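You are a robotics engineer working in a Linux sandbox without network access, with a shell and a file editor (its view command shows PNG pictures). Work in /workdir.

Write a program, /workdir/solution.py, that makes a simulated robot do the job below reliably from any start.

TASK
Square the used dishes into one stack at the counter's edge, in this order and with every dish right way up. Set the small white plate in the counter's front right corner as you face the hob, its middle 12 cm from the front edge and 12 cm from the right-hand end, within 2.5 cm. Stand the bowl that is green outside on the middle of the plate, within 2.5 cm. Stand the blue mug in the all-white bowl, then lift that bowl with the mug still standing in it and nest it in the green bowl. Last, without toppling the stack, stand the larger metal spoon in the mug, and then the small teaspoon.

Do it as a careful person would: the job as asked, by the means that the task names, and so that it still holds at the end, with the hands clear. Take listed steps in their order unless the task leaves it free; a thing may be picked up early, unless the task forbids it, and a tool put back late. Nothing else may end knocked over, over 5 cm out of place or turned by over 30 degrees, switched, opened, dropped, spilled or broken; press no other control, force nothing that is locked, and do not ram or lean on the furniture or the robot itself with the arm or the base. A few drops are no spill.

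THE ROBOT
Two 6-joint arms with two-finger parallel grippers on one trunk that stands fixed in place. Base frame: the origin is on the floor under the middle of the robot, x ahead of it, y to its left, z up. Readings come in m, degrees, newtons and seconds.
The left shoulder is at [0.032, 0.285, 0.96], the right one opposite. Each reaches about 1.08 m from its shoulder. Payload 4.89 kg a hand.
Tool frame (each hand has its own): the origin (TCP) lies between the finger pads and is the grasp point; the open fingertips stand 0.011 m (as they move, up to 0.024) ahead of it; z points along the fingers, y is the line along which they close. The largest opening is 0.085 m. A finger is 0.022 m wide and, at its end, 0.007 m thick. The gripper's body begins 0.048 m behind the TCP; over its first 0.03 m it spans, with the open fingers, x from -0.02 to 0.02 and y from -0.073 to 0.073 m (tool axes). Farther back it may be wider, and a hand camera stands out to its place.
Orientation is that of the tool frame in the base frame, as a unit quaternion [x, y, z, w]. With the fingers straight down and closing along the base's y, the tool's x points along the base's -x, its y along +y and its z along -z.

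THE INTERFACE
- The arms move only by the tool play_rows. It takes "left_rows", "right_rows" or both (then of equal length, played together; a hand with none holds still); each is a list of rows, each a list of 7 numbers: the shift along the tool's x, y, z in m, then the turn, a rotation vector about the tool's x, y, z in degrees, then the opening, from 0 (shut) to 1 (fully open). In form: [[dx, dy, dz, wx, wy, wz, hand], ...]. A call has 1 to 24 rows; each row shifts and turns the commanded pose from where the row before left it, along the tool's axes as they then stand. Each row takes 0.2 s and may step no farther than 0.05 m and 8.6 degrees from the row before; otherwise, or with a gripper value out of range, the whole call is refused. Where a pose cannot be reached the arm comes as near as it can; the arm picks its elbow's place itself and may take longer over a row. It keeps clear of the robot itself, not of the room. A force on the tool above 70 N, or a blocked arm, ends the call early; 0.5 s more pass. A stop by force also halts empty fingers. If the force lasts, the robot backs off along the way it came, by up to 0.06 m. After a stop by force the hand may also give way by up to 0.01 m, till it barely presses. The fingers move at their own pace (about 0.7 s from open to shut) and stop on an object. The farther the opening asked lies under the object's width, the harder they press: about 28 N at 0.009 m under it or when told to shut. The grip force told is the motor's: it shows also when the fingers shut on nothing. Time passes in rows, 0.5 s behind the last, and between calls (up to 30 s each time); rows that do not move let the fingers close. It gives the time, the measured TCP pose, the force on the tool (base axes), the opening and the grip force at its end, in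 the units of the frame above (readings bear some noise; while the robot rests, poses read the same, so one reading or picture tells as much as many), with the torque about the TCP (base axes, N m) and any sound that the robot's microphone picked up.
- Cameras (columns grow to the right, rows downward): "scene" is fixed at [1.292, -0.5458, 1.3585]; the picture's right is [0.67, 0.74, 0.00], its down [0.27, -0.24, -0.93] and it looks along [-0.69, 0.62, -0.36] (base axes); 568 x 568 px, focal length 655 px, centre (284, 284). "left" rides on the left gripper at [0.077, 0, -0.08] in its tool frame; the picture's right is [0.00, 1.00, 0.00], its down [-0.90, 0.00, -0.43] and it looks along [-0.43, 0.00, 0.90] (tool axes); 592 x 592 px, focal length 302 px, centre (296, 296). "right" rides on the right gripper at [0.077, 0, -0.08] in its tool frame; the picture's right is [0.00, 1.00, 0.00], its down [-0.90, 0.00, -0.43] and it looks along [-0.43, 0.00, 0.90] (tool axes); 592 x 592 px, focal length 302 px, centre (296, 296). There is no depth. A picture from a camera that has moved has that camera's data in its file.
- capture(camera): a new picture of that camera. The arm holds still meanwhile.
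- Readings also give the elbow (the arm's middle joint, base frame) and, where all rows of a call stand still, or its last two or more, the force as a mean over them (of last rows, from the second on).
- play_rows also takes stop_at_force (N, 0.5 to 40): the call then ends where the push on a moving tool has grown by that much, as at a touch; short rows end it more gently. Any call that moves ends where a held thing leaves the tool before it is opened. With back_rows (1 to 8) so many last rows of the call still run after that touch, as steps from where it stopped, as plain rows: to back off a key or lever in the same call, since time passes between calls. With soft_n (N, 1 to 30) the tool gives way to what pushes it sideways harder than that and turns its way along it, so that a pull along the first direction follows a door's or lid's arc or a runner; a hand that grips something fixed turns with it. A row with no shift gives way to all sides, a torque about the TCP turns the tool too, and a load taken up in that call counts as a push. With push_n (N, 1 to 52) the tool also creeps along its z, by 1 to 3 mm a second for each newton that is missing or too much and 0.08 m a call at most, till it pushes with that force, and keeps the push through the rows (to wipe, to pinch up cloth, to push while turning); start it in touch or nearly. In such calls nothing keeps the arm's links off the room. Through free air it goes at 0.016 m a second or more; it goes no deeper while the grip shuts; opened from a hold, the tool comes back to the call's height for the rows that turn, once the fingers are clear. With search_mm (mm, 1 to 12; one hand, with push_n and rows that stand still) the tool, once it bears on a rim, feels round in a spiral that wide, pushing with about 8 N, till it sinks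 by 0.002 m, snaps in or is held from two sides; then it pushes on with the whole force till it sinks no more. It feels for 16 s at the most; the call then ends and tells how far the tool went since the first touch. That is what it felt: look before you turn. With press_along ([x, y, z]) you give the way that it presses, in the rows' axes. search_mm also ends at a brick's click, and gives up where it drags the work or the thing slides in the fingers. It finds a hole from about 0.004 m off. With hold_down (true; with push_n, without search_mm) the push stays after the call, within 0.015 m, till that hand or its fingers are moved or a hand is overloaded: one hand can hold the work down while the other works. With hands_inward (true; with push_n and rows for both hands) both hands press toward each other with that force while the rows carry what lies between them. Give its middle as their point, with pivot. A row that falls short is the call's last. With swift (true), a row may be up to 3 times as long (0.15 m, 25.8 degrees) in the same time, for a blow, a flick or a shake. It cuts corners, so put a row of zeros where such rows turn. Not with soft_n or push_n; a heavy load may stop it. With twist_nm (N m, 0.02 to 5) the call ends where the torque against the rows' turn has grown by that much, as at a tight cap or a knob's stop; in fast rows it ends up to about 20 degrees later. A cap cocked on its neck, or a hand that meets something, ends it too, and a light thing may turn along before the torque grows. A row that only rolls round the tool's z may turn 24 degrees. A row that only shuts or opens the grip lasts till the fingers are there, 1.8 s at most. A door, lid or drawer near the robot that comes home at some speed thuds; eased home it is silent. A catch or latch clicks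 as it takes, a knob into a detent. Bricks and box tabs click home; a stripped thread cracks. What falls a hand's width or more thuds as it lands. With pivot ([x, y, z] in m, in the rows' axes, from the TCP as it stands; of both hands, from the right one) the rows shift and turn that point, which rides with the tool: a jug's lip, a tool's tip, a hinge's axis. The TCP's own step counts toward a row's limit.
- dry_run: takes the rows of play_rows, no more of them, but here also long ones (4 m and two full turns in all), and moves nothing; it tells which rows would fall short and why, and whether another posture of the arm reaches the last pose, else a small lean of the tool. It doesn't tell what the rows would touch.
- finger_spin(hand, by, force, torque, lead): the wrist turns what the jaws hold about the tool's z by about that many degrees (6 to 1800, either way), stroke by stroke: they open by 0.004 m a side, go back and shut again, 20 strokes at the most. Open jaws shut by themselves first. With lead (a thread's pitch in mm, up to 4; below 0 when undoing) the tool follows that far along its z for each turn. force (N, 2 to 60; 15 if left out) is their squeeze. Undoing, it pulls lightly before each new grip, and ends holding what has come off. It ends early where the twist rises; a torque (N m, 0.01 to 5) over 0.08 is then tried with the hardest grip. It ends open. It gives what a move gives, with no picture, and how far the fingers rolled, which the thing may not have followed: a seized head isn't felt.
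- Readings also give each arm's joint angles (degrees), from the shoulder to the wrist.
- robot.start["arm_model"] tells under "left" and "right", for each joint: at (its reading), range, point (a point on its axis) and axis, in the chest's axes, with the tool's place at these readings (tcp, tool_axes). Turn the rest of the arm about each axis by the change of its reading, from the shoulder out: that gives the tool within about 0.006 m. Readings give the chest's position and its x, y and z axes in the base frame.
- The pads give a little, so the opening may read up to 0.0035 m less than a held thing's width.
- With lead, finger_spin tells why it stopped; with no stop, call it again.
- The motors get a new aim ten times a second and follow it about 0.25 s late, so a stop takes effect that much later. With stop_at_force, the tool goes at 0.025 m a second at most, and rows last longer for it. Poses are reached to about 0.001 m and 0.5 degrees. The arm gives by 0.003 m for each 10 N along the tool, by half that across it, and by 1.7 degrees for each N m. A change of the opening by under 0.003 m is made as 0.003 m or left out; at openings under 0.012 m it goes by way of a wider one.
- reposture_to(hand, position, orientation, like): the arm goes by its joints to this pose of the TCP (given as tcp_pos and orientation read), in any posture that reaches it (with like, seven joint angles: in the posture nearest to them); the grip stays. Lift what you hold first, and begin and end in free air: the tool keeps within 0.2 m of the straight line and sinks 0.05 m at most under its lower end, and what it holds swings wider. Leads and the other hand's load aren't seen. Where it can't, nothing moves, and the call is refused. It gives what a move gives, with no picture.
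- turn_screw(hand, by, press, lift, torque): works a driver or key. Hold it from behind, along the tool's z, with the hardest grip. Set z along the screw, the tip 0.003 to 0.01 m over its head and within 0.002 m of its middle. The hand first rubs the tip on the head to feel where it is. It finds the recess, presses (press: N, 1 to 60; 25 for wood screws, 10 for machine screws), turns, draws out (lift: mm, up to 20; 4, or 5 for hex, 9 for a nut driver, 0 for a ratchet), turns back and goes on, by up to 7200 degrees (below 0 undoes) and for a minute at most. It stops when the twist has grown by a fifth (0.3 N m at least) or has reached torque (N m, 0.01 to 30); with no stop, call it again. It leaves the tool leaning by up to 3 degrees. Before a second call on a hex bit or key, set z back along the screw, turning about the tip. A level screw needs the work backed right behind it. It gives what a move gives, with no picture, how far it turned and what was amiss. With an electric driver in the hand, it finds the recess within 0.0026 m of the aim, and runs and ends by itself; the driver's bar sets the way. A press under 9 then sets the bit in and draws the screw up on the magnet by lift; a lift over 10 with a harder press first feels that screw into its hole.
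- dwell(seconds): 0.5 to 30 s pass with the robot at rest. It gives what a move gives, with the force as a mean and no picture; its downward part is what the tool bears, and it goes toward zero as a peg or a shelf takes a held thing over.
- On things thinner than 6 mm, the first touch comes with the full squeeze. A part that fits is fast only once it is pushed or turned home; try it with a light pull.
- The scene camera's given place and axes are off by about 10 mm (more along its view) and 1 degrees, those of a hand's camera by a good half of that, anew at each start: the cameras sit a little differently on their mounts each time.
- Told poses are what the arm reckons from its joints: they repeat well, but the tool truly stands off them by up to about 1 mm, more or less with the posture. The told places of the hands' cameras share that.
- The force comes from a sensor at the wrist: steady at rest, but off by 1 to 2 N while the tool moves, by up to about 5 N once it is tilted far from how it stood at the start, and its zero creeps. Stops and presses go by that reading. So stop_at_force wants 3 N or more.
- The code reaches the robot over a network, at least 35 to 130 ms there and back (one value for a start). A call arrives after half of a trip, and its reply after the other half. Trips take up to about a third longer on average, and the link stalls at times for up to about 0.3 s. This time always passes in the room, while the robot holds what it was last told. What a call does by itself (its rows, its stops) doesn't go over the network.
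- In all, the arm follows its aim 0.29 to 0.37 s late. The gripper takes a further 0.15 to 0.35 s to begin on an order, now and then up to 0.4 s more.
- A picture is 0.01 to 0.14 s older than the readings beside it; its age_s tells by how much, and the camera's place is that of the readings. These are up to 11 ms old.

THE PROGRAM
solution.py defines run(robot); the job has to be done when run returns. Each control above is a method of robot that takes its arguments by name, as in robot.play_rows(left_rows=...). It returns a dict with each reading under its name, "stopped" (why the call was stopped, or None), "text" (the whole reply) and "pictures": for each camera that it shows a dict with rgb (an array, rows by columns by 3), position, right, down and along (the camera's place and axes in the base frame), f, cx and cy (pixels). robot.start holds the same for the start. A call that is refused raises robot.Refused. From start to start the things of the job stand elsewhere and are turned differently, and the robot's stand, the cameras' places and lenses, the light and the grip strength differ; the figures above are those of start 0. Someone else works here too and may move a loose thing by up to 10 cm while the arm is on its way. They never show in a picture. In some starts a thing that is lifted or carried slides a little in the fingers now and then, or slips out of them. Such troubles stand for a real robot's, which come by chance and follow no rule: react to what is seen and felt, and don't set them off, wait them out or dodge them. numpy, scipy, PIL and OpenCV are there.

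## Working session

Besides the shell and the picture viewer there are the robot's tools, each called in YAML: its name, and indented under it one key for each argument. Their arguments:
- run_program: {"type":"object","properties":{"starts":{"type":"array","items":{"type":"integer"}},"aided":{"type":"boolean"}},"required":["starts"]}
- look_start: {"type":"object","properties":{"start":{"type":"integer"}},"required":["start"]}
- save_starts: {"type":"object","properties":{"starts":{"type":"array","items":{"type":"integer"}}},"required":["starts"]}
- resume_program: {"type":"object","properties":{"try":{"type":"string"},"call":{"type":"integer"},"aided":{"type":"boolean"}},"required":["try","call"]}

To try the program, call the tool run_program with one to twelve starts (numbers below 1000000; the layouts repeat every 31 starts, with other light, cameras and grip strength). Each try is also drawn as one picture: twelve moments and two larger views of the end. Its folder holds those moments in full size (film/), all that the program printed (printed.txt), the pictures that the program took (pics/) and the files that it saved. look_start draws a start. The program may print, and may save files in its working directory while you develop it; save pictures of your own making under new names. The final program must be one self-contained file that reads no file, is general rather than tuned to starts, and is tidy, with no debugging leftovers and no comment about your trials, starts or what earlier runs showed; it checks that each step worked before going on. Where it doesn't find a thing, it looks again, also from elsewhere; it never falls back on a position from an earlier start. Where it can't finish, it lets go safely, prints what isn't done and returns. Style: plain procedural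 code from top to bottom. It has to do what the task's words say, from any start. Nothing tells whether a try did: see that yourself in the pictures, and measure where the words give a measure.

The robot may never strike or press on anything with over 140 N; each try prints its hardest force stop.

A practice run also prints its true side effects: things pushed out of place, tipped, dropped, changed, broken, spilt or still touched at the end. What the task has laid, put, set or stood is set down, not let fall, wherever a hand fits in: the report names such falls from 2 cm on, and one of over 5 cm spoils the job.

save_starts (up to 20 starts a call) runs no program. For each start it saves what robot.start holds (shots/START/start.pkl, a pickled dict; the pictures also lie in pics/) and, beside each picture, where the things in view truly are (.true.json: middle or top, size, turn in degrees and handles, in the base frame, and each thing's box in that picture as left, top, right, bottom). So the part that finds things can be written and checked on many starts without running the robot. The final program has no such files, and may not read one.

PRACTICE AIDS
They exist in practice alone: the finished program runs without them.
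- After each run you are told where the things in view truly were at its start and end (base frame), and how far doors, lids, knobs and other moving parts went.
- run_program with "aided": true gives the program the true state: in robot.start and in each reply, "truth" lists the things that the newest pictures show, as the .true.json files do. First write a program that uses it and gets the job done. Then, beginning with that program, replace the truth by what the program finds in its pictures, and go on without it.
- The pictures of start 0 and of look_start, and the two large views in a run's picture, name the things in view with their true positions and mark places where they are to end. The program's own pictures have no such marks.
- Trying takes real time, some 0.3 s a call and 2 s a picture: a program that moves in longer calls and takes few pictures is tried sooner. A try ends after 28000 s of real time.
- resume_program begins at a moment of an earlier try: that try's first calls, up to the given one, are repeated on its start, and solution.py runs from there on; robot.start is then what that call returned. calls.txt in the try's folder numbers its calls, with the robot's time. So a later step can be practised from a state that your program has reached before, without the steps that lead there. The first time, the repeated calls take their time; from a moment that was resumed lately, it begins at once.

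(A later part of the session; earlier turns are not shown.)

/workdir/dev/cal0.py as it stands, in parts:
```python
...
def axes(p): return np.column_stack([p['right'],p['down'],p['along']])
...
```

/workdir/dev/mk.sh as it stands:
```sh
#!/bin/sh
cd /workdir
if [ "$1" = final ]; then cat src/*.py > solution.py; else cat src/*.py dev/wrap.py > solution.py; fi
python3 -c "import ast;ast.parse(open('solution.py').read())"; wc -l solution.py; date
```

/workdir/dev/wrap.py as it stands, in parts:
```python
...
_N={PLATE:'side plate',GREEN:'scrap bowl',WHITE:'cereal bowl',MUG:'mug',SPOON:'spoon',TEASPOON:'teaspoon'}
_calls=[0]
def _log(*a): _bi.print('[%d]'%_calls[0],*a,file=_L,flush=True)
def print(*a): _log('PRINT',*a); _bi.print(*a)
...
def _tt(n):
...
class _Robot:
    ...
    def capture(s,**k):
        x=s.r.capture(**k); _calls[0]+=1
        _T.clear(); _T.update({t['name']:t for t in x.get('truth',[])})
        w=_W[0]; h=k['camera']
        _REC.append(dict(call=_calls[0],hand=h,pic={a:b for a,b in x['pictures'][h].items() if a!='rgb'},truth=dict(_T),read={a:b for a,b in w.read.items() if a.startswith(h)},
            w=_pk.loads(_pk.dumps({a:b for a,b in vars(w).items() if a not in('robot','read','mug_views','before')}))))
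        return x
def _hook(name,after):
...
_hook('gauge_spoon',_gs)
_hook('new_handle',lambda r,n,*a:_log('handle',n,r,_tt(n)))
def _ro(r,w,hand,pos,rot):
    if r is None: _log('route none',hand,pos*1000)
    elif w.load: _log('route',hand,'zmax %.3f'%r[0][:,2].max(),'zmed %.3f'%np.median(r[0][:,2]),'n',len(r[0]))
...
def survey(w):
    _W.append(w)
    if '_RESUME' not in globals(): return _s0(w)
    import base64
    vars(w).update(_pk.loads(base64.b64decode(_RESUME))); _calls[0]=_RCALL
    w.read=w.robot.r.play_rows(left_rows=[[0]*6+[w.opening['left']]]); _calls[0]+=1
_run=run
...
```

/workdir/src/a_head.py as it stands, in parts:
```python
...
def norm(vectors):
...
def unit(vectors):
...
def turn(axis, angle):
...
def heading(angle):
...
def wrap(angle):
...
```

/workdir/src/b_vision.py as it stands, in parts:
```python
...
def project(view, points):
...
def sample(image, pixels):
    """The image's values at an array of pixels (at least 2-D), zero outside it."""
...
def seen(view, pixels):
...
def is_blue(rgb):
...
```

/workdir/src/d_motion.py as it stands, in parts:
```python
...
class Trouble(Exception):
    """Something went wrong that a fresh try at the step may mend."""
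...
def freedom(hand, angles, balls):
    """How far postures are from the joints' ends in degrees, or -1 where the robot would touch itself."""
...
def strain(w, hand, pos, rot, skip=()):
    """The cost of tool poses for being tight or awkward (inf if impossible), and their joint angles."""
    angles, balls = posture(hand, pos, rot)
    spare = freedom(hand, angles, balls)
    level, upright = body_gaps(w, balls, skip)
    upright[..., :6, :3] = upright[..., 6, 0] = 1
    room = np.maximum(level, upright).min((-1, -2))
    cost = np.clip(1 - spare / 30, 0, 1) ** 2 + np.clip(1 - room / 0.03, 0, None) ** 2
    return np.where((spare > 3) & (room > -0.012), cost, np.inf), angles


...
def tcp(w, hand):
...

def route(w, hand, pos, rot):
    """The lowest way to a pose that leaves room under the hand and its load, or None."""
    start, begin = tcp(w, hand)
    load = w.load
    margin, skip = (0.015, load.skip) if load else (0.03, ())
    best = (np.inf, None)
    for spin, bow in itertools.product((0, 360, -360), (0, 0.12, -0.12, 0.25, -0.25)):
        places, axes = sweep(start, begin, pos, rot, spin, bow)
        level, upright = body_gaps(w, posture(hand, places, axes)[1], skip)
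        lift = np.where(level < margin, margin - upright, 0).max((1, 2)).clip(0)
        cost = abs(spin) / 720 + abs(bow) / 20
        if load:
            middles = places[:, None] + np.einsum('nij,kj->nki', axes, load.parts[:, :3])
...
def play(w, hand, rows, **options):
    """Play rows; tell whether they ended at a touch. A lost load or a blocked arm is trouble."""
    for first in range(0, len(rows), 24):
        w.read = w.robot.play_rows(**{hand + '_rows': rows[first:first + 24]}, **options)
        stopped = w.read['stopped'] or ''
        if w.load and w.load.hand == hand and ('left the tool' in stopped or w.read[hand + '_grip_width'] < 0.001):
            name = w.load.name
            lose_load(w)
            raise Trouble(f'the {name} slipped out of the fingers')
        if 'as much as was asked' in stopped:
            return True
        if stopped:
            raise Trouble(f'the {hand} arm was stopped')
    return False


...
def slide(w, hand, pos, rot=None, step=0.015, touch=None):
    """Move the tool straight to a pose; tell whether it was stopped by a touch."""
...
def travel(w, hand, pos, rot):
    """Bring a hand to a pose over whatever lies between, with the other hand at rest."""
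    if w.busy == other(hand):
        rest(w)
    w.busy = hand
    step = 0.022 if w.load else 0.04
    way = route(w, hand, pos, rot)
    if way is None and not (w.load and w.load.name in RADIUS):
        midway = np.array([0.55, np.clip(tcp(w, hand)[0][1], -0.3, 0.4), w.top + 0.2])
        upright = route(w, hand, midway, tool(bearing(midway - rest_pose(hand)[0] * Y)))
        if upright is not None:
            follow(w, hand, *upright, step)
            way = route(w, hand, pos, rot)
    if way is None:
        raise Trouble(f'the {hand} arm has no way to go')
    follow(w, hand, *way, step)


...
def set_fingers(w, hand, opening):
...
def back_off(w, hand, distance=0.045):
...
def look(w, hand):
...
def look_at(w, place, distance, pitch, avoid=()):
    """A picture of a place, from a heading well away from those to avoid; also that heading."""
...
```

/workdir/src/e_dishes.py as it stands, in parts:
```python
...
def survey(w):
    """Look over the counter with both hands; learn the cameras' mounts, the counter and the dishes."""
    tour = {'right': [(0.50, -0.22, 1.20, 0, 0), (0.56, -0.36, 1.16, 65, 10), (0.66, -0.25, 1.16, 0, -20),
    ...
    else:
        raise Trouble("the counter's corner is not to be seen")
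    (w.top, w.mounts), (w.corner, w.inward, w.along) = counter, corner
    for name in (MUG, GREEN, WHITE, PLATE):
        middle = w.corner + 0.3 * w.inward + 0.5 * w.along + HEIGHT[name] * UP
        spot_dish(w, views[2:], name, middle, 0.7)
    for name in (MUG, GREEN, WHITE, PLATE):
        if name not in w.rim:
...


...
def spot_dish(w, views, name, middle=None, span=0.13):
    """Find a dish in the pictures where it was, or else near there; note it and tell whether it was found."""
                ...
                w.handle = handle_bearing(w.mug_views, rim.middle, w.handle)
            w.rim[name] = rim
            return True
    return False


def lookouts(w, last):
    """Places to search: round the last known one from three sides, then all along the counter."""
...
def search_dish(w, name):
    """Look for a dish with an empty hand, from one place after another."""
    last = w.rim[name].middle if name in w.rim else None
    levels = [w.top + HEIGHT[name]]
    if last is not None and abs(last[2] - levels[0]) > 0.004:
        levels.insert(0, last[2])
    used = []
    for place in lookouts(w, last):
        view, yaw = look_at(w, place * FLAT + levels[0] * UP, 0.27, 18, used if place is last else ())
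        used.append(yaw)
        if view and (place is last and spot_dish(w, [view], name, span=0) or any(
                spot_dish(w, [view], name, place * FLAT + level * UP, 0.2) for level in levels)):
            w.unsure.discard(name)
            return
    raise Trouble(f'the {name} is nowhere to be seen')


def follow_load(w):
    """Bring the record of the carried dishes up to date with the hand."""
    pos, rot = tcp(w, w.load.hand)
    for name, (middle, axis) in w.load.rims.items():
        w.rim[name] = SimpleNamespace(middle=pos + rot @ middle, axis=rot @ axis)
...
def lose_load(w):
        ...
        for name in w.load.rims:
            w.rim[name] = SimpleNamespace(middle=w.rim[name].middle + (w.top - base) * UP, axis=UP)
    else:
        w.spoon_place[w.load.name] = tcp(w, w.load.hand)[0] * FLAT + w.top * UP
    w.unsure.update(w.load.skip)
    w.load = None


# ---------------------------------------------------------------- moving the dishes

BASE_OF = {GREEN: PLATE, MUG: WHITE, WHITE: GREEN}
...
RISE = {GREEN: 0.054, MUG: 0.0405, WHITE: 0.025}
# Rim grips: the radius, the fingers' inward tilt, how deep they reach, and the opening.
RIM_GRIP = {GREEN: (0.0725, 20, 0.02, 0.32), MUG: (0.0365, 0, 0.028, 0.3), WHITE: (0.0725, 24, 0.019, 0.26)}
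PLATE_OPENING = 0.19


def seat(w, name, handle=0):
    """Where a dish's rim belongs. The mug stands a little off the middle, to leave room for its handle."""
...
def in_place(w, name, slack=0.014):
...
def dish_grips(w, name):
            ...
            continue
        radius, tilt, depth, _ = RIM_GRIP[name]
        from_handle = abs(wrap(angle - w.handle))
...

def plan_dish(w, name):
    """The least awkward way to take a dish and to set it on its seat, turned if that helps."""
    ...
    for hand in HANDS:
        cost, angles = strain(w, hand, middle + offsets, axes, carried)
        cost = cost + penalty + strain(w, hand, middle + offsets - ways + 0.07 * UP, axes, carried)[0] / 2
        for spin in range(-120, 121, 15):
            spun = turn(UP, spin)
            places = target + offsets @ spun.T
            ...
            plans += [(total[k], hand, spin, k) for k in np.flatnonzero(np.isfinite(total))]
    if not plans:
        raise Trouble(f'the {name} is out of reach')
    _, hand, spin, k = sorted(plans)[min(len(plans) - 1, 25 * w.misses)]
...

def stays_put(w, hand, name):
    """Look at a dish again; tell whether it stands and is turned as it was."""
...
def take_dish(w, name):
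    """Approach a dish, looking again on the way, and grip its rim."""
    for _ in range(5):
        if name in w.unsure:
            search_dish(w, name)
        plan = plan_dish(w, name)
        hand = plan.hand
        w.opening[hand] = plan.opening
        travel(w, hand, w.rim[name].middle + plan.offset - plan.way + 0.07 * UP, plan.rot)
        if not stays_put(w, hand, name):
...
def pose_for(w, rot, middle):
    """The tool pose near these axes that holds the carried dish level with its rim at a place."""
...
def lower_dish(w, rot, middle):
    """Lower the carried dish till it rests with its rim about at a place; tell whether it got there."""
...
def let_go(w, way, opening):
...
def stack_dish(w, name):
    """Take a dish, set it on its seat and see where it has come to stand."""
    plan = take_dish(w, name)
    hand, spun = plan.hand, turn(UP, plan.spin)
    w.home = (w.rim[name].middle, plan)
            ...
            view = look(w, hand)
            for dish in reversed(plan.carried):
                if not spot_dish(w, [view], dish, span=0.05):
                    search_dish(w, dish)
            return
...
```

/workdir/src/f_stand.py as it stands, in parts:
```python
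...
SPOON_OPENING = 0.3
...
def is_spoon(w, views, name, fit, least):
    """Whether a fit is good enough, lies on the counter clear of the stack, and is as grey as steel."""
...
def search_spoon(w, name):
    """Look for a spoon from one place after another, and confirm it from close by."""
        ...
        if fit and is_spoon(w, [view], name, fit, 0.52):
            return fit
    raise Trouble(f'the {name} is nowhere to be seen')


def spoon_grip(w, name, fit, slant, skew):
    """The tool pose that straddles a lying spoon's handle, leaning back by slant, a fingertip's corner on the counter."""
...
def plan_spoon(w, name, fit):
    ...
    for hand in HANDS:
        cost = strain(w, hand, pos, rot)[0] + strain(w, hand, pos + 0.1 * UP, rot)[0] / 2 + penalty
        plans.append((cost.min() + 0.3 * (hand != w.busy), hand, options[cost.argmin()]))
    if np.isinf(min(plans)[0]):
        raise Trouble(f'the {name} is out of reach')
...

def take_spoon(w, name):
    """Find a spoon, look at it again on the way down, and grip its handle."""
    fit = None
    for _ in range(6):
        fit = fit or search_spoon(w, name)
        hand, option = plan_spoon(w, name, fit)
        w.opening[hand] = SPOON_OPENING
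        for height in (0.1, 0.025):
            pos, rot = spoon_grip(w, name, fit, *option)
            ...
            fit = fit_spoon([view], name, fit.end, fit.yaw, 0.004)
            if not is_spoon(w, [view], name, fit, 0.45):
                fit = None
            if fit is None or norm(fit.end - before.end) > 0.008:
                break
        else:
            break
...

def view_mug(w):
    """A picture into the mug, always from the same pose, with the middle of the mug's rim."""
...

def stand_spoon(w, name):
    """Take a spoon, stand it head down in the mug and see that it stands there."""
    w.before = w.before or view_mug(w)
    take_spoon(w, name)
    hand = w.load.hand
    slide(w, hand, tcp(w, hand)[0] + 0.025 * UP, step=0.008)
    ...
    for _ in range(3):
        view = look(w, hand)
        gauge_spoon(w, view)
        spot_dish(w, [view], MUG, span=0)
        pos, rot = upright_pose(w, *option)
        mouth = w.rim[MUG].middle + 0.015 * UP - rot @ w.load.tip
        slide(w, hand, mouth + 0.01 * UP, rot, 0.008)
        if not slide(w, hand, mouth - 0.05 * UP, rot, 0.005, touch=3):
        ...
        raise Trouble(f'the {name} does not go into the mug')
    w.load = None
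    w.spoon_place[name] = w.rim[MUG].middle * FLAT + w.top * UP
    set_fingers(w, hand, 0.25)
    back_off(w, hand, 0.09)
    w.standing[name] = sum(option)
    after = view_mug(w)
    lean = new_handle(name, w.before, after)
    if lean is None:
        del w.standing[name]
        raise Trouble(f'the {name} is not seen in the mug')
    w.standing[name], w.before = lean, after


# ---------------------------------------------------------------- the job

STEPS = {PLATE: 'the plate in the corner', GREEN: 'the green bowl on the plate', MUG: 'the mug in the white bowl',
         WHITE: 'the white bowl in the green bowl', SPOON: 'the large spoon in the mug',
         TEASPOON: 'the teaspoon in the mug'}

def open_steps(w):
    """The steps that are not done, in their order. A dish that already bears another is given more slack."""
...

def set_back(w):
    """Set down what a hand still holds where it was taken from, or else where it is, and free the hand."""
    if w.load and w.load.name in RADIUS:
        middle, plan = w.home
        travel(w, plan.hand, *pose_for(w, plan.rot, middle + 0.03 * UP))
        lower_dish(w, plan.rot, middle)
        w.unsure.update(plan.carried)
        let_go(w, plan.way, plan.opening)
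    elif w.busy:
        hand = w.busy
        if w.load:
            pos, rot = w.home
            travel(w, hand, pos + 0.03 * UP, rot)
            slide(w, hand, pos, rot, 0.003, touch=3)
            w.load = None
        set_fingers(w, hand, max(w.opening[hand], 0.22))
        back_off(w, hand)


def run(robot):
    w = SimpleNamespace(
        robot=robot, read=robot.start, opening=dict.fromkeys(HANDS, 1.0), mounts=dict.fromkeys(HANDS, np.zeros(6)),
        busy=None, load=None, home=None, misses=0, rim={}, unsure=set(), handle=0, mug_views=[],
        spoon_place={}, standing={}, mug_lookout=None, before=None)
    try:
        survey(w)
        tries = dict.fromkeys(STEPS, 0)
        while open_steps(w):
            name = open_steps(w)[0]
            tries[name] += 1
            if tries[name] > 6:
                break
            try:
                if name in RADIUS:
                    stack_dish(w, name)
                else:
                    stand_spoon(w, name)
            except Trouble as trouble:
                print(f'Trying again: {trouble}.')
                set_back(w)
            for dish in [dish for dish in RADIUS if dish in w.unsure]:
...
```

```bash
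cd /workdir; python3 - <<'E'
p='src/c_spoons.py'; s=open(p).read()
s=s.rstrip('\n')+'''


def spoon_handles(view, mouth):
    """The headings of the spoons' handles in a picture from above the mug: straight edges across its rim."""
    angle, skew = np.array(list(itertools.product(range(360), range(-45, 46, 3)))).T
    shaft = 0.57 * heading(angle + skew) + 0.82 * UP
    pixels = project(view, mouth + 0.032 * heading(angle)[:, None]
                     + np.linspace(-0.04, 0.025, 30)[:, None] * shaft[:, None])
    along = unit(pixels[:, -1:] - pixels[:, :1])
    slope = sample(np.dstack(np.gradient(view.grey)[::-1]), pixels)
    edge = np.abs(dot(slope, along[..., ::-1] * [1, -1])) - 2 * np.abs(dot(slope, along))
    score = (np.clip(edge / 0.03, 0, 1) * ~is_blue(sample(view.rgb, pixels))).mean(1)
    found = []
    while score.max() > 0.65:
        found.append(angle[score.argmax()])
        score[np.abs(wrap(angle - found[-1])) < 24] = 0
    return found


'''
open(p,'w').write(s)

p='src/d_motion.py'; s=open(p).read()
s=s.replace('''def route(w, hand, pos, rot):
    """The lowest way to a pose that leaves room under the hand and its load, or None."""
    start, begin = tcp(w, hand)
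    load = w.load
''','''def route(w, hand, start, begin, pos, rot):
    """The lowest way from one pose to another that leaves room under the hand and its load, or None."""
    load = w.load
''')
s=s.replace("        spare = freedom(hand, angles, balls)\n        cost += places","        spare = freedom(hand, angles, balls)[3:]\n        cost += places")
s=s.replace("way = route(w, hand, pos, rot)","way = route(w, hand, *tcp(w, hand), pos, rot)")
s=s.replace("upright = route(w, hand, midway,","upright = route(w, hand, *tcp(w, hand), midway,")
open(p,'w').write(s)

p='src/e_dishes.py'; s=open(p).read()
a=s.index("    if not plans:\n"); b=s.index("def stays_put")
s=s[:a]+'''    for _, hand, spin, k in sorted(plans)[:60]:
        spun = turn(UP, spin)
        if route(w, hand, middle + offsets[k], axes[k], target + spun @ offsets[k], spun @ axes[k]) is not None:
            return SimpleNamespace(hand=hand, offset=offsets[k], rot=axes[k], way=ways[k], spin=spin,
                                   carried=carried, opening=DISH_OPENING[name])
    raise Trouble(f'the {name} is out of reach')


'''+s[b:]
s=s.replace('''# Rim grips: the radius, the fingers' inward tilt, how deep they reach, and the opening.
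RIM_GRIP = {GREEN: (0.0725, 20, 0.02, 0.32), MUG: (0.0365, 0, 0.028, 0.3), WHITE: (0.0725, 24, 0.019, 0.26)}
PLATE_OPENING = 0.19
''','''# Rim grips: the radius, the fingers' inward tilt and how deep they reach.
RIM_GRIP = {GREEN: (0.0725, 20, 0.02), MUG: (0.0365, 0, 0.028), WHITE: (0.0725, 24, 0.019)}
DISH_OPENING = {PLATE: 0.19, GREEN: 0.32, MUG: 0.3, WHITE: 0.26}
''').replace("radius, tilt, depth, _ = RIM_GRIP","radius, tilt, depth = RIM_GRIP")
s=s.replace('''        cost, angles = strain(w, hand, middle + offsets, axes, carried)
        cost = cost + penalty + strain(w, hand, middle + offsets - ways + 0.07 * UP, axes, carried)[0] / 2
''','''        cost, angles = strain(w, hand, middle + offsets, axes, carried)
        cost += strain(w, hand, middle + offsets - ways + 0.07 * UP, axes, carried)[0] / 2
        cost += penalty + shunned(w, name, hand, axes)
''')
s=s.replace('''def plan_dish(w, name):''','''def shunned(w, name, hand, axes):
    """A penalty for tool axes like those with which this step has come to grief."""
    return sum(0.4 * (np.einsum('ij,nij->n', rot, axes) > 2.85) for *step, rot in w.mishaps if step == [name, hand])


def plan_dish(w, name):''')
s=s.replace('''        hand = plan.hand
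        w.opening[hand] = plan.opening
''','''        hand = plan.hand
        w.opening[hand], w.attempt = plan.opening, (name, hand, plan.rot)
''')
s=s.replace('''    last = w.rim[name].middle if name in w.rim else None
    levels = [w.top + HEIGHT[name]]
    if last is not None and abs(last[2] - levels[0]) > 0.004:
        levels.insert(0, last[2])
    used = []
    for place in lookouts(w, last):
        view, yaw = look_at(w, place * FLAT + levels[0] * UP, 0.27, 18, used if place is last else ())
        used.append(yaw)
        if view and (place is last and spot_dish(w, [view], name, span=0) or any(
                spot_dish(w, [view], name, place * FLAT + level * UP, 0.2) for level in levels)):
            w.unsure.discard(name)
            return
''','''    last = w.rim[name].middle if name in w.rim else None
    level = w.top + HEIGHT[name]
    used = []
    for place in lookouts(w, last):
        view, yaw = look_at(w, place if place is last else place * FLAT + level * UP, 0.27, 18,
                            used if place is last else ())
        used.append(yaw)
        if view and (last is not None and spot_dish(w, [view], name, span=0)
                     or BASE_OF.get(name) in w.rim and spot_dish(w, [view], name, seat(w, name), 0.04)
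                     or spot_dish(w, [view], name, place * FLAT + level * UP, 0.2)):
            w.unsure.discard(name)
            return
''')
s=s.replace('''        if name in w.unsure:
            search_dish(w, name)
        plan = plan_dish(w, name)
''','''        if name in w.unsure:
            search_dish(w, name)
        plan = plan_dish(w, name)
''')
s=s.replace('''    plan = take_dish(w, name)
    hand, spun''','''    plan = take_dish(w, name)
    hand, spun''')
s=s.replace('''            view = look(w, hand)
            for dish in reversed(plan.carried):
                if not spot_dish(w, [view], dish, span=0.05):
                    search_dish(w, dish)
            return
''','''            view = look(w, hand)
            w.unsure.update(dish for dish in plan.carried[::-1] if not spot_dish(w, [view], dish, span=0.05))
            return
''')
open(p,'w').write(s)

p='src/f_stand.py'; s=open(p).read()
a=s.index("def view_mug(w):"); b=s.index("def stand_spoon")
s=s[:a]+'''def handles_in_mug(w, wanted):
    """Look into the mug, from another side if too few spoons show; give the headings of their handles."""
    w.opening = dict.fromkeys(HANDS, 1.0)
    used, found = [], []
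    for pitch in (8, 20, -4):
        view, yaw = look_at(w, w.rim[MUG].middle, 0.26, pitch, used)
        used.append(yaw)
        if view and spot_dish(w, [view], MUG, span=0.04):
            found = spoon_handles(view, w.rim[MUG].middle)
            if len(found) >= wanted:
                for dish in (WHITE, PLATE):
                    spot_dish(w, [view], dish, span=0)
                break
    return found


'''+s[b:]
s=s.replace('''    w.before = w.before or view_mug(w)
    take_spoon(w, name)
''','''    take_spoon(w, name)
''')
a=s.index("    w.standing[name] = sum(option)"); b=s.index("# ---------------------------------------------------------------- the job")
s=s[:a]+'''    w.standing[name] = sum(option)
    found = handles_in_mug(w, len(w.standing))
    if len(found) < len(w.standing):
        del w.standing[name]
        w.doubted.add(name)
        raise Trouble(f'the {name} is not seen in the mug')
    w.standing[name] = min(found, key=lambda lean: abs(wrap(lean - sum(option))))


'''+s[b:]
s=s.replace('''    take_spoon(w, name)
    hand = w.load.hand
''','''    fit = search_spoon(w, name)
    if fit is None and name in w.doubted:
        print(f'The {name} is not on the counter, so it stands hidden in the mug.')
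        w.standing[name] = 0
        return
    take_spoon(w, name, fit)
    hand = w.load.hand
''')
s=s.replace('''            return fit
    raise Trouble(f'the {name} is nowhere to be seen')
''','''            return fit
    return None
''')
s=s.replace('''def take_spoon(w, name):
    """Find a spoon, look at it again on the way down, and grip its handle."""
    fit = None
    for _ in range(6):
        fit = fit or search_spoon(w, name)
        hand, option = plan_spoon(w, name, fit)
        w.opening[hand] = SPOON_OPENING
''','''def take_spoon(w, name, fit):
    """Approach a spoon, looking at it again on the way down, and grip its handle."""
    for _ in range(6):
        if fit is None:
            raise Trouble(f'the {name} is nowhere to be seen')
        hand, option = plan_spoon(w, name, fit)
        w.opening[hand], w.attempt = SPOON_OPENING, (name, hand, spoon_grip(w, name, fit, *option)[1])
''')
s=s.replace('''            if not is_spoon(w, [view], name, fit, 0.45):
                fit = None
            if fit is None or norm(fit.end - before.end) > 0.008:
                break
''','''            if not is_spoon(w, [view], name, fit, 0.45) or norm(fit.end - before.end) > 0.008:
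                fit = search_spoon(w, name)
                break
''')
s=s.replace("strain(w, hand, pos + 0.1 * UP, rot)[0] / 2 + penalty\n","strain(w, hand, pos + 0.1 * UP, rot)[0] / 2\n        cost += penalty + shunned(w, name, hand, rot)\n")
a=s.index("def set_back(w):")
s=s[:a]+'''def set_back(w):
    """Set down what a hand still holds where it was taken from, and free the hand."""
    hand = w.busy
    if w.load and w.load.name in RADIUS:
        middle, plan = w.home
        travel(w, hand, *pose_for(w, plan.rot, middle + 0.03 * UP))
        lower_dish(w, plan.rot, middle)
        w.unsure.update(plan.carried)
        let_go(w, plan.way, plan.opening)
    elif hand:
        if w.load:
            pos, rot = w.home
            travel(w, hand, pos + 0.03 * UP, rot)
            slide(w, hand, pos, rot, 0.003, touch=3)
            w.load = None
        set_fingers(w, hand, max(w.opening[hand], 0.22))
        back_off(w, hand)


def set_down(w):
    """Lower what a hand still holds straight down till it rests, and let it go."""
    if w.load:
        hand, pos = w.load.hand, tcp(w, w.load.hand)[0]
        slide(w, hand, pos * FLAT + (w.top + 0.02) * UP, step=0.005, touch=4)
        w.load = None
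        set_fingers(w, hand, 0.25)
        back_off(w, hand)


def work(w):
    """Do the open steps in their order, and after a mishap begin afresh with the first that is open."""
    shaken = False
    for _ in range(len(STEPS) + 14):
        try:
            if shaken:
                set_back(w)
            shaken = False
            for dish in [dish for dish in (MUG, WHITE, GREEN, PLATE) if dish in w.unsure]:
                search_dish(w, dish)
            if not open_steps(w):
                return
            name = open_steps(w)[0]
            if name not in RADIUS:
                stand_spoon(w, name)
            elif w.standing or name != WHITE and name in bearers(w):
                print(f'The {name} is out of place, but it cannot be lifted with what stands on it.')
                return
            else:
                stack_dish(w, name)
        except (Trouble, w.robot.Refused) as trouble:
            print(f'Trying again: {trouble}.')
            w.mishaps.append(w.attempt)
            shaken = True


def run(robot):
    w = SimpleNamespace(
        robot=robot, read=robot.start, opening=dict.fromkeys(HANDS, 1.0), mounts=dict.fromkeys(HANDS, np.zeros(6)),
        busy=None, load=None, home=None, attempt=(None, None, None), mishaps=[],
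        rim={}, unsure=set(RADIUS), handle=0, mug_views=[], spoon_place={}, standing={}, doubted=set())
    if survey(w):
        work(w)
        for finish in (set_down, rest):
            try:
                finish(w)
            except (Trouble, robot.Refused) as trouble:
                print(f'While finishing: {trouble}.')
    else:
        print("The counter's corner is not to be seen.")
    if open_steps(w):
        print('Not done: ' + '; '.join(STEPS[name] for name in open_steps(w)) + '.')
    else:
        print('The stack stands in the corner with both spoons in the mug.')
'''
a=s.index("def open_steps(w):"); b=s.index("def set_back(w):")
s=s[:a]+'''def bearers(w):
    """The dishes on which the next one stands."""
    return {base for name, base in BASE_OF.items() if in_place(w, name, 0.022)}


def open_steps(w):
    """The steps that are not done, in their order. A dish that already bears another is given more slack."""
    if len(w.rim) < len(RADIUS):
        return list(STEPS)
    done = {name for name in RADIUS if in_place(w, name, 0.022 if name in bearers(w) else 0.014)} - w.unsure
    return [name for name in STEPS if name not in done and name not in w.standing]


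'''+s[b:]
open(p,'w').write(s)

p='src/e_dishes.py'; s=open(p).read()
s=s.replace('''        raise Trouble("the counter's corner is not to be seen")
''','''        return False
''')
s=s.replace('''    for name in (MUG, GREEN, WHITE, PLATE):
        if name not in w.rim:
            search_dish(w, name)
''','''    return True
''')
s=s.replace('''            w.rim[name] = rim
            return True
''','''            w.rim[name] = rim
            w.unsure.discard(name)
            return True
''')
s=s.replace('''0.2)):
            w.unsure.discard(name)
            return
''','''0.2)):
            return
''')
s=s.replace("""            w.unsure.update(dish for dish in plan.carried[::-1] if not spot_dish(w, [view], dish, span=0.05))
""","""            for dish in reversed(plan.carried):
                spot_dish(w, [view], dish, span=0.05)
""")
s=s.replace('''    follow_load(w)
    w.load = None
    set_fingers(w, hand, opening)''','''    follow_load(w)
    w.unsure.update(w.load.skip)
    w.load = None
    set_fingers(w, hand, opening)''')
s=s.replace("    w.unsure.update(w.load.skip)\n    w.load = None\n\n\n# ---","    w.load = None\n\n\n# ---").replace("""axis=UP)
    else:
        w.spoon_place""","""axis=UP)
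        w.unsure.update(w.load.skip)
    else:
        w.spoon_place""")
open(p,'w').write(s)
p='src/f_stand.py'; s=open(p).read()
s=s.replace("        w.unsure.update(plan.carried)\n","")
open(p,'w').write(s)

p='dev/wrap.py'; s=open(p).read()
s=s.replace("_hook('new_handle',lambda r,n,*a:_log('handle',n,r,_tt(n)))","_hook('spoon_handles',lambda r,*a:_log('handles',[int(x) for x in r],_tt(SPOON),_tt(TEASPOON),_tt(MUG)))")
s=s.replace("def _ro(r,w,hand,pos,rot):","def _ro(r,w,hand,p0,r0,pos,rot):")
s=s.replace("]]); _calls[0]+=1","]]); _calls[0]+=1; return True")
s=s.replace("        _T.clear(); _T.update({t['name']:t for t in x.get('truth',[])})\n","""        _T.clear(); _T.update({t['name']:t for t in x.get('truth',[])})
        for n,t in _T.items():
            if n in _P and norm(np.array(t['centre'])-_P[n])>0.012 and 'counter' not in n and not (_W[0].load and n in [_N[q] for q in _W[0].load.skip]): _log('MOVED',n,_P[n]*1000,'->',np.array(t['centre'])*1000,'tilt',t.get('tilt'))
            if 'centre' in t: _P[n]=np.array(t['centre'])
""").replace("_T={};","_T={}; _P={};")
open(p,'w').write(s)
E
sh dev/mk.sh; sed -n '/^def survey/,/^def unhidden/p' src/e_dishes.py
```

```text
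1414 solution.py
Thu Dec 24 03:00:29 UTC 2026
def survey(w):
    """Look over the counter with both hands; learn the cameras' mounts, the counter and the dishes."""
    tour = {'right': [(0.50, -0.22, 1.20, 0, 0), (0.56, -0.36, 1.16, 65, 10), (0.66, -0.25, 1.16, 0, -20),
                      (0.62, -0.10, 1.16, -65, 5), (0.58, -0.22, 1.14, 0, 22)],
            'left': [(0.52, 0.18, 1.20, 0, 0), (0.52, 0.36, 1.15, 65, 5), (0.60, 0.48, 1.14, 0, -20),
                     (0.54, 0.58, 1.16, -65, 10), (0.50, 0.45, 1.14, 0, 15)]}
    views = [make_view(hand, w.read['pictures'][hand], w.read[hand + '_grip_width']) for hand in HANDS]
    slide(w, 'left', *rest_pose('left'), step=0.04)
    for shift in (0 * X, 0.05 * UP - 0.08 * X, 0.03 * (X - Y + UP)):
        for hand, stops in tour.items():
            for *place, yaw, pitch in stops:
                slide(w, hand, place + shift, tool(yaw, pitch), step=0.04)
                views.append(look(w, hand))
            slide(w, hand, *rest_pose(hand), step=0.04)
        counter = calibrate(views)
        corner = counter and find_corner([view for view in views if view.hand == 'right'], counter[0])
        if corner:
            break
    else:
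        return False
    (w.top, w.mounts), (w.corner, w.inward, w.along) = counter, corner
    for name in (MUG, GREEN, WHITE, PLATE):
        middle = w.corner + 0.3 * w.inward + 0.5 * w.along + HEIGHT[name] * UP
        spot_dish(w, views[2:], name, middle, 0.7)
    return True


def unhidden(w, view, name, level):
```

run_program:
  starts: [1,2,4,5,6,7]
  aided: true

```text
start 1: the program ran to its end; ended at 280 s after 127 calls; force stops 0; side effects: none; picture: runs/018_start1/film.png
truly, at the start (base frame, m): side plate middle [0.533, -0.076, 0.92], turned -7.0 degrees; counter front strip top [0.535, 0.75, 0.91], turned -90.0 degrees; scrap bowl middle [0.684, 0.271, 0.944], turned -166.0 degrees; mug middle [0.762, -0.284, 0.957], turned -51.0 degrees; cereal bowl middle [0.504, 0.157, 0.944], turned 89.0 degrees; spoon middle [0.503, 0.548, 0.919], turned 178.0 degrees; teaspoon middle [0.542, 0.437, 0.917], turned 42.0 degrees; front right knob middle [0.71, 0.45, 0.93], turned to 0.0 degrees (shut 0.0, open 240.0)
truly, at the end (base frame, m): side plate middle [0.524, -0.227, 0.92], turned -7.0 degrees; counter front strip top [0.535, 0.75, 0.91], turned -90.0 degrees; scrap bowl middle [0.524, -0.227, 0.95], turned -165.0 degrees; mug middle [0.534, -0.237, 1.0], turned -48.0 degrees; cereal bowl middle [0.526, -0.225, 0.975], turned 90.0 degrees; spoon middle [0.488, -0.245, 1.042], turned 30.0 degrees; teaspoon middle [0.519, -0.239, 1.019], turned 82.0 degrees; back right knob middle [0.71, 0.56, 0.93], turned to 0.0 degrees (shut 0.0, open 240.0); front right knob middle [0.71, 0.45, 0.93], turned to 0.0 degrees (shut 0.0, open 240.0)
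truly, parts that move: front right knob turns from 0 (shut) to 240 (open) degrees: 0 at the start, 0 to 0 on the way, 0 at the end; oven temperature dial turns from 0 (shut) to 260 (open) degrees: 0 at the start, 0 to 0 on the way, 0 at the end; back right knob turns from 0 (shut) to 240 (open) degrees: 0 at the start, 0 to 0 on the way, 0 at the end; warming knob turns from 0 (shut) to 240 (open) degrees: 0 at the start, 0 to 0 on the way, 0 at the end; top utensil unit drawer slides from 0 (shut) to 475 (open) mm: 0 at the start, 0 to 0 on the way, 0 at the end; second utensil unit drawer slides from 0 (shut) to 475 (open) mm: 0 at the start, 0 to 0 on the way, 0 at the end; back left knob turns from 0 (shut) to 240 (open) degrees: 0 at the start, 0 to 0 on the way, 0 at the end
The stack stands in the corner with both spoons in the mug.

start 2: the program ran to its end; ended at 595 s after 305 calls; force stops 0; side effects: none; picture: runs/018_start2/film.png
truly, at the start (base frame, m): side plate middle [0.535, -0.07, 0.92], turned -90.0 degrees; counter front strip top [0.535, 0.65, 0.91], turned -90.0 degrees; scrap bowl middle [0.716, 0.149, 0.944], turned -176.0 degrees; mug middle [0.684, -0.395, 0.957], turned 73.0 degrees; cereal bowl middle [0.515, 0.15, 0.944], turned -90.0 degrees; spoon middle [0.496, 0.541, 0.919], turned 82.0 degrees; teaspoon middle [0.595, 0.437, 0.917], turned 111.0 degrees; front right knob middle [0.71, 0.35, 0.93], turned to 0.0 degrees (shut 0.0, open 240.0)
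truly, at the end (base frame, m): side plate middle [0.519, -0.322, 0.92], turned -90.0 degrees; counter front strip top [0.535, 0.65, 0.91], turned -90.0 degrees; scrap bowl middle [0.508, -0.311, 0.95], turned -164.0 degrees; mug middle [0.513, -0.297, 1.001], turned 88.0 degrees; cereal bowl middle [0.51, -0.309, 0.975], turned -81.0 degrees; spoon middle [0.548, -0.326, 1.034], turned 164.0 degrees; teaspoon middle [0.572, 0.261, 0.917], turned 141.0 degrees; oven temperature dial middle [0.393, 0.48, 0.816], turned to 0.0 degrees (shut 0.0, open 260.0); warming knob middle [0.71, 0.65, 0.93], turned to 0.0 degrees (shut 0.0, open 240.0); back right knob middle [0.71, 0.46, 0.93], turned to 0.0 degrees (shut 0.0, open 240.0)
truly, parts that move: front right knob turns from 0 (shut) to 240 (open) degrees: 0 at the start, 0 to 0 on the way, 0 at the end; oven temperature dial turns from 0 (shut) to 260 (open) degrees: 0 at the start, 0 to 0 on the way, 0 at the end; warming knob turns from 0 (shut) to 240 (open) degrees: 0 at the start, 0 to 0 on the way, 0 at the end; oven mode dial turns from 0 (shut) to 270 (open) degrees: 0 at the start, 0 to 0 on the way, 0 at the end; back right knob turns from 0 (shut) to 240 (open) degrees: 0 at the start, 0 to 0 on the way, 0 at the end; top utensil unit drawer slides from 0 (shut) to 475 (open) mm: 0 at the start, 0 to 0 on the way, 0 at the end; back left knob turns from 0 (shut) to 240 (open) degrees: 0 at the start, 0 to 0 on the way, 0 at the end; store cupboard door turns from 0 (shut) to 108 (open) degrees: 0 at the start, 0 to 0 on the way, 0 at the end
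Trying again: the mug did not go onto its seat.
Trying again: the mug did not go onto its seat.
Trying again: the mug did not go onto its seat.
Trying again: the teaspoon slipped out of the fingers.
Trying again: the teaspoon slipped out of the fingers.
Trying again: the teaspoon slipped out of the fingers.
Trying again: the right arm has no way to go.
Trying again: the right arm has no way to go.
Trying again: the right arm fell short.
Trying again: the right arm fell short.
Trying again: the right arm fell short.
Trying again: the right arm fell short.
Trying again: the right arm fell short.
Trying again: the right arm fell short.
Not done: the teaspoon in the mug.

start 4: the program ran to its end; ended at 403 s after 183 calls; force stops 0; side effects: none; picture: runs/018_start4/film.png
truly, at the start (base frame, m): side plate middle [0.497, -0.073, 0.92], turned -6.0 degrees; counter front strip top [0.535, 0.7, 0.91], turned -90.0 degrees; scrap bowl middle [0.7, 0.14, 0.944], turned -90.0 degrees; mug middle [0.875, -0.257, 0.957], turned -9.0 degrees; cereal bowl middle [0.527, 0.177, 0.944], turned -175.0 degrees; spoon middle [0.51, 0.485, 0.919], turned 178.0 degrees; teaspoon middle [0.466, 0.306, 0.917], turned 13.0 degrees
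truly, at the end (base frame, m): side plate middle [0.523, -0.273, 0.92], turned -4.0 degrees; counter front strip top [0.535, 0.7, 0.91], turned -90.0 degrees; scrap bowl middle [0.522, -0.271, 0.95], turned -90.0 degrees; mug middle [0.535, -0.275, 1.001], turned -18.0 degrees; cereal bowl middle [0.524, -0.271, 0.975], turned -174.0 degrees; spoon middle [0.539, -0.294, 1.042], turned 139.0 degrees; teaspoon middle [0.515, -0.277, 1.02], turned 84.0 degrees; warming knob middle [0.71, 0.7, 0.93], turned to 0.0 degrees (shut 0.0, open 240.0); back right knob middle [0.71, 0.51, 0.93], turned to 0.0 degrees (shut 0.0, open 240.0)
truly, parts that move: oven temperature dial turns from 0 (shut) to 260 (open) degrees: 0 at the start, 0 to 0 on the way, 0 at the end; warming knob turns from 0 (shut) to 240 (open) degrees: 0 at the start, 0 to 0 on the way, 0 at the end; back right knob turns from 0 (shut) to 240 (open) degrees: 0 at the start, 0 to 0 on the way, 0 at the end; front right knob turns from 0 (shut) to 240 (open) degrees: 0 at the start, 0 to 0 on the way, 0 at the end; top utensil unit drawer slides from 0 (shut) to 475 (open) mm: 0 at the start, 0 to 0 on the way, 0 at the end; back left knob turns from 0 (shut) to 240 (open) degrees: 0 at the start, 0 to 0 on the way, 0 at the end; second utensil unit drawer slides from 0 (shut) to 475 (open) mm: 0 at the start, 0 to 0 on the way, 0 at the end; third utensil unit drawer slides from 0 (shut) to 475 (open) mm: 0 at the start, 0 to 0 on the way, 0 at the end
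Trying again: the large spoon slipped out of the fingers.
Trying again: the teaspoon is nowhere to be seen.
The stack stands in the corner with both spoons in the mug.

start 5: the program ran to its end; ended at 402 s after 180 calls; force stops 0; side effects: none; picture: runs/018_start5/film.png
truly, at the start (base frame, m): side plate middle [0.535, -0.07, 0.92], turned -90.0 degrees; counter front strip top [0.535, 0.65, 0.91], turned -90.0 degrees; scrap bowl middle [0.7, 0.09, 0.944], turned -90.0 degrees; mug middle [0.713, -0.323, 0.957], turned 46.0 degrees; cereal bowl middle [0.515, 0.15, 0.944], turned -90.0 degrees; spoon middle [0.593, 0.541, 0.919], turned 141.0 degrees; teaspoon middle [0.655, 0.324, 0.917], turned -84.0 degrees; front right knob middle [0.71, 0.35, 0.93], turned to 0.0 degrees (shut 0.0, open 240.0); back right knob middle [0.71, 0.46, 0.93], turned to 0.0 degrees (shut 0.0, open 240.0)
truly, at the end (base frame, m): side plate middle [0.523, -0.326, 0.92], turned -91.0 degrees; counter front strip top [0.535, 0.65, 0.91], turned -90.0 degrees; scrap bowl middle [0.521, -0.325, 0.95], turned -90.0 degrees; mug middle [0.532, -0.315, 1.001], turned 45.0 degrees; cereal bowl middle [0.521, -0.323, 0.975], turned -91.0 degrees; spoon middle [0.534, -0.37, 1.042], turned 107.0 degrees; teaspoon middle [0.544, -0.329, 1.024], turned 167.0 degrees; oven temperature dial middle [0.393, 0.48, 0.816], turned to 0.0 degrees (shut 0.0, open 260.0); warming knob middle [0.71, 0.65, 0.93], turned to 0.0 degrees (shut 0.0, open 240.0); oven mode dial middle [0.393, 0.82, 0.816], turned to 0.0 degrees (shut 0.0, open 270.0); back right knob middle [0.71, 0.46, 0.93], turned to 0.0 degrees (shut 0.0, open 240.0)
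truly, parts that move: front right knob turns from 0 (shut) to 240 (open) degrees: 0 at the start, 0 to 0 on the way, 0 at the end; back right knob turns from 0 (shut) to 240 (open) degrees: 0 at the start, 0 to 0 on the way, 0 at the end; oven temperature dial turns from 0 (shut) to 260 (open) degrees: 0 at the start, 0 to 0 on the way, 0 at the end; warming knob turns from 0 (shut) to 240 (open) degrees: 0 at the start, 0 to 0 on the way, 0 at the end; oven mode dial turns from 0 (shut) to 270 (open) degrees: 0 at the start, 0 to 0 on the way, 0 at the end; top utensil unit drawer slides from 0 (shut) to 475 (open) mm: 0 at the start, 0 to 0 on the way, 0 at the end; back left knob turns from 0 (shut) to 240 (open) degrees: 0 at the start, 0 to 0 on the way, 0 at the end; store cupboard door turns from 0 (shut) to 108 (open) degrees: 0 at the start, 0 to 0 on the way, 0 at the end
Trying again: something is in the way of the plate.
Trying again: the teaspoon does not go into the mug.
The stack stands in the corner with both spoons in the mug.

start 6: the program ran to its end; ended at 245 s after 122 calls; force stops 0; side effects: none; picture: runs/018_start6/film.png
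truly, at the start (base frame, m): side plate middle [0.544, -0.108, 0.92], turned -171.0 degrees; counter front strip top [0.585, 0.65, 0.91], turned -90.0 degrees; scrap bowl middle [0.75, 0.155, 0.944], turned -103.0 degrees; mug middle [0.96, -0.371, 0.957], turned -44.0 degrees; cereal bowl middle [0.527, 0.333, 0.944], turned -76.0 degrees; spoon middle [0.641, 0.515, 0.919], turned -152.0 degrees; teaspoon middle [0.69, 0.361, 0.917], turned -75.0 degrees
truly, at the end (base frame, m): side plate middle [0.571, -0.33, 0.92], turned -170.0 degrees; counter front strip top [0.585, 0.65, 0.91], turned -90.0 degrees; scrap bowl middle [0.572, -0.328, 0.95], turned -105.0 degrees; mug middle [0.539, 0.329, 0.971], turned -19.0 degrees; cereal bowl middle [0.527, 0.333, 0.944], turned -76.0 degrees; spoon middle [0.641, 0.515, 0.919], turned -152.0 degrees; teaspoon middle [0.69, 0.361, 0.917], turned -75.0 degrees
truly, parts that move: oven temperature dial turns from 0 (shut) to 260 (open) degrees: 0 at the start, 0 to 0 on the way, 0 at the end; front right knob turns from 0 (shut) to 240 (open) degrees: 0 at the start, 0 to 0 on the way, 0 at the end; back right knob turns from 0 (shut) to 240 (open) degrees: 0 at the start, 0 to 0 on the way, 0 at the end; warming knob turns from 0 (shut) to 240 (open) degrees: 0 at the start, 0 to 0 on the way, 0 at the end; top utensil unit drawer slides from 0 (shut) to 475 (open) mm: 0 at the start, 0 to 0 on the way, 0 at the end; back left knob turns from 0 (shut) to 240 (open) degrees: 0 at the start, 0 to 0 on the way, 0 at the end; front left knob turns from 0 (shut) to 240 (open) degrees: 0 at the start, 0 to 0 on the way, 0 at the end; oven mode dial turns from 0 (shut) to 270 (open) degrees: 0 at the start, 0 to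 0 on the way, 0 at the end
Trying again: the right arm fell short.
Trying again: the right arm fell short.
Trying again: the right arm fell short.
Trying again: the right arm fell short.
Trying again: the right arm fell short.
Trying again: the right arm fell short.
Trying again: the right arm fell short.
Trying again: the right arm fell short.
Trying again: the right arm fell short.
Trying again: the right arm fell short.
Trying again: the right arm fell short.
Trying again: the right arm fell short.
Trying again: the right arm fell short.
Trying again: the right arm fell short.
Trying again: the right arm fell short.
Trying again: the right arm fell short.
Trying again: the right arm fell short.
Trying again: the right arm fell short.
Not done: the mug in the white bowl; the white bowl in the green bowl; the large spoon in the mug; the teaspoon in the mug.

start 7: the program ran to its end; ended at 301 s after 130 calls; force stops 0; side effects: none; picture: runs/018_start7/film.png
truly, at the start (base frame, m): side plate middle [0.573, -0.115, 0.92], turned 97.0 degrees; counter front strip top [0.535, 0.7, 0.91], turned -90.0 degrees; scrap bowl middle [0.675, 0.255, 0.944], turned -174.0 degrees; mug middle [0.753, -0.261, 0.957], turned 103.0 degrees; cereal bowl middle [0.488, 0.135, 0.944], turned 164.0 degrees; spoon middle [0.527, 0.529, 0.919], turned -112.0 degrees; teaspoon middle [0.452, 0.301, 0.917], turned -37.0 degrees; front right knob middle [0.71, 0.4, 0.93], turned to 0.0 degrees (shut 0.0, open 240.0)
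truly, at the end (base frame, m): side plate middle [0.521, -0.273, 0.92], turned 96.0 degrees; counter front strip top [0.535, 0.7, 0.91], turned -90.0 degrees; scrap bowl middle [0.521, -0.273, 0.95], turned -175.0 degrees; mug middle [0.52, -0.259, 1.001], turned 105.0 degrees; cereal bowl middle [0.523, -0.271, 0.975], turned 165.0 degrees; spoon middle [0.556, -0.27, 1.038], turned 169.0 degrees; teaspoon middle [0.529, -0.268, 1.017], turned -125.0 degrees; oven temperature dial middle [0.393, 0.53, 0.816], turned to 0.0 degrees (shut 0.0, open 260.0); warming knob middle [0.71, 0.7, 0.93], turned to 0.0 degrees (shut 0.0, open 240.0); back right knob middle [0.71, 0.51, 0.93], turned to 0.0 degrees (shut 0.0, open 240.0)
truly, parts that move: front right knob turns from 0 (shut) to 240 (open) degrees: 0 at the start, 0 to 0 on the way, 0 at the end; oven temperature dial turns from 0 (shut) to 260 (open) degrees: 0 at the start, 0 to 0 on the way, 0 at the end; warming knob turns from 0 (shut) to 240 (open) degrees: 0 at the start, 0 to 0 on the way, 0 at the end; back right knob turns from 0 (shut) to 240 (open) degrees: 0 at the start, 0 to 0 on the way, 0 at the end; top utensil unit drawer slides from 0 (shut) to 475 (open) mm: 0 at the start, 0 to 0 on the way, 0 at the end; back left knob turns from 0 (shut) to 240 (open) degrees: 0 at the start, 0 to 0 on the way, 0 at the end; store cupboard door turns from 0 (shut) to 108 (open) degrees: 0 at the start, 0 to 0 on the way, 0 at the end; second utensil unit drawer slides from 0 (shut) to 475 (open) mm: 0 at the start, 0 to 0 on the way, 0 at the end
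The stack stands in the corner with both spoons in the mug.
```

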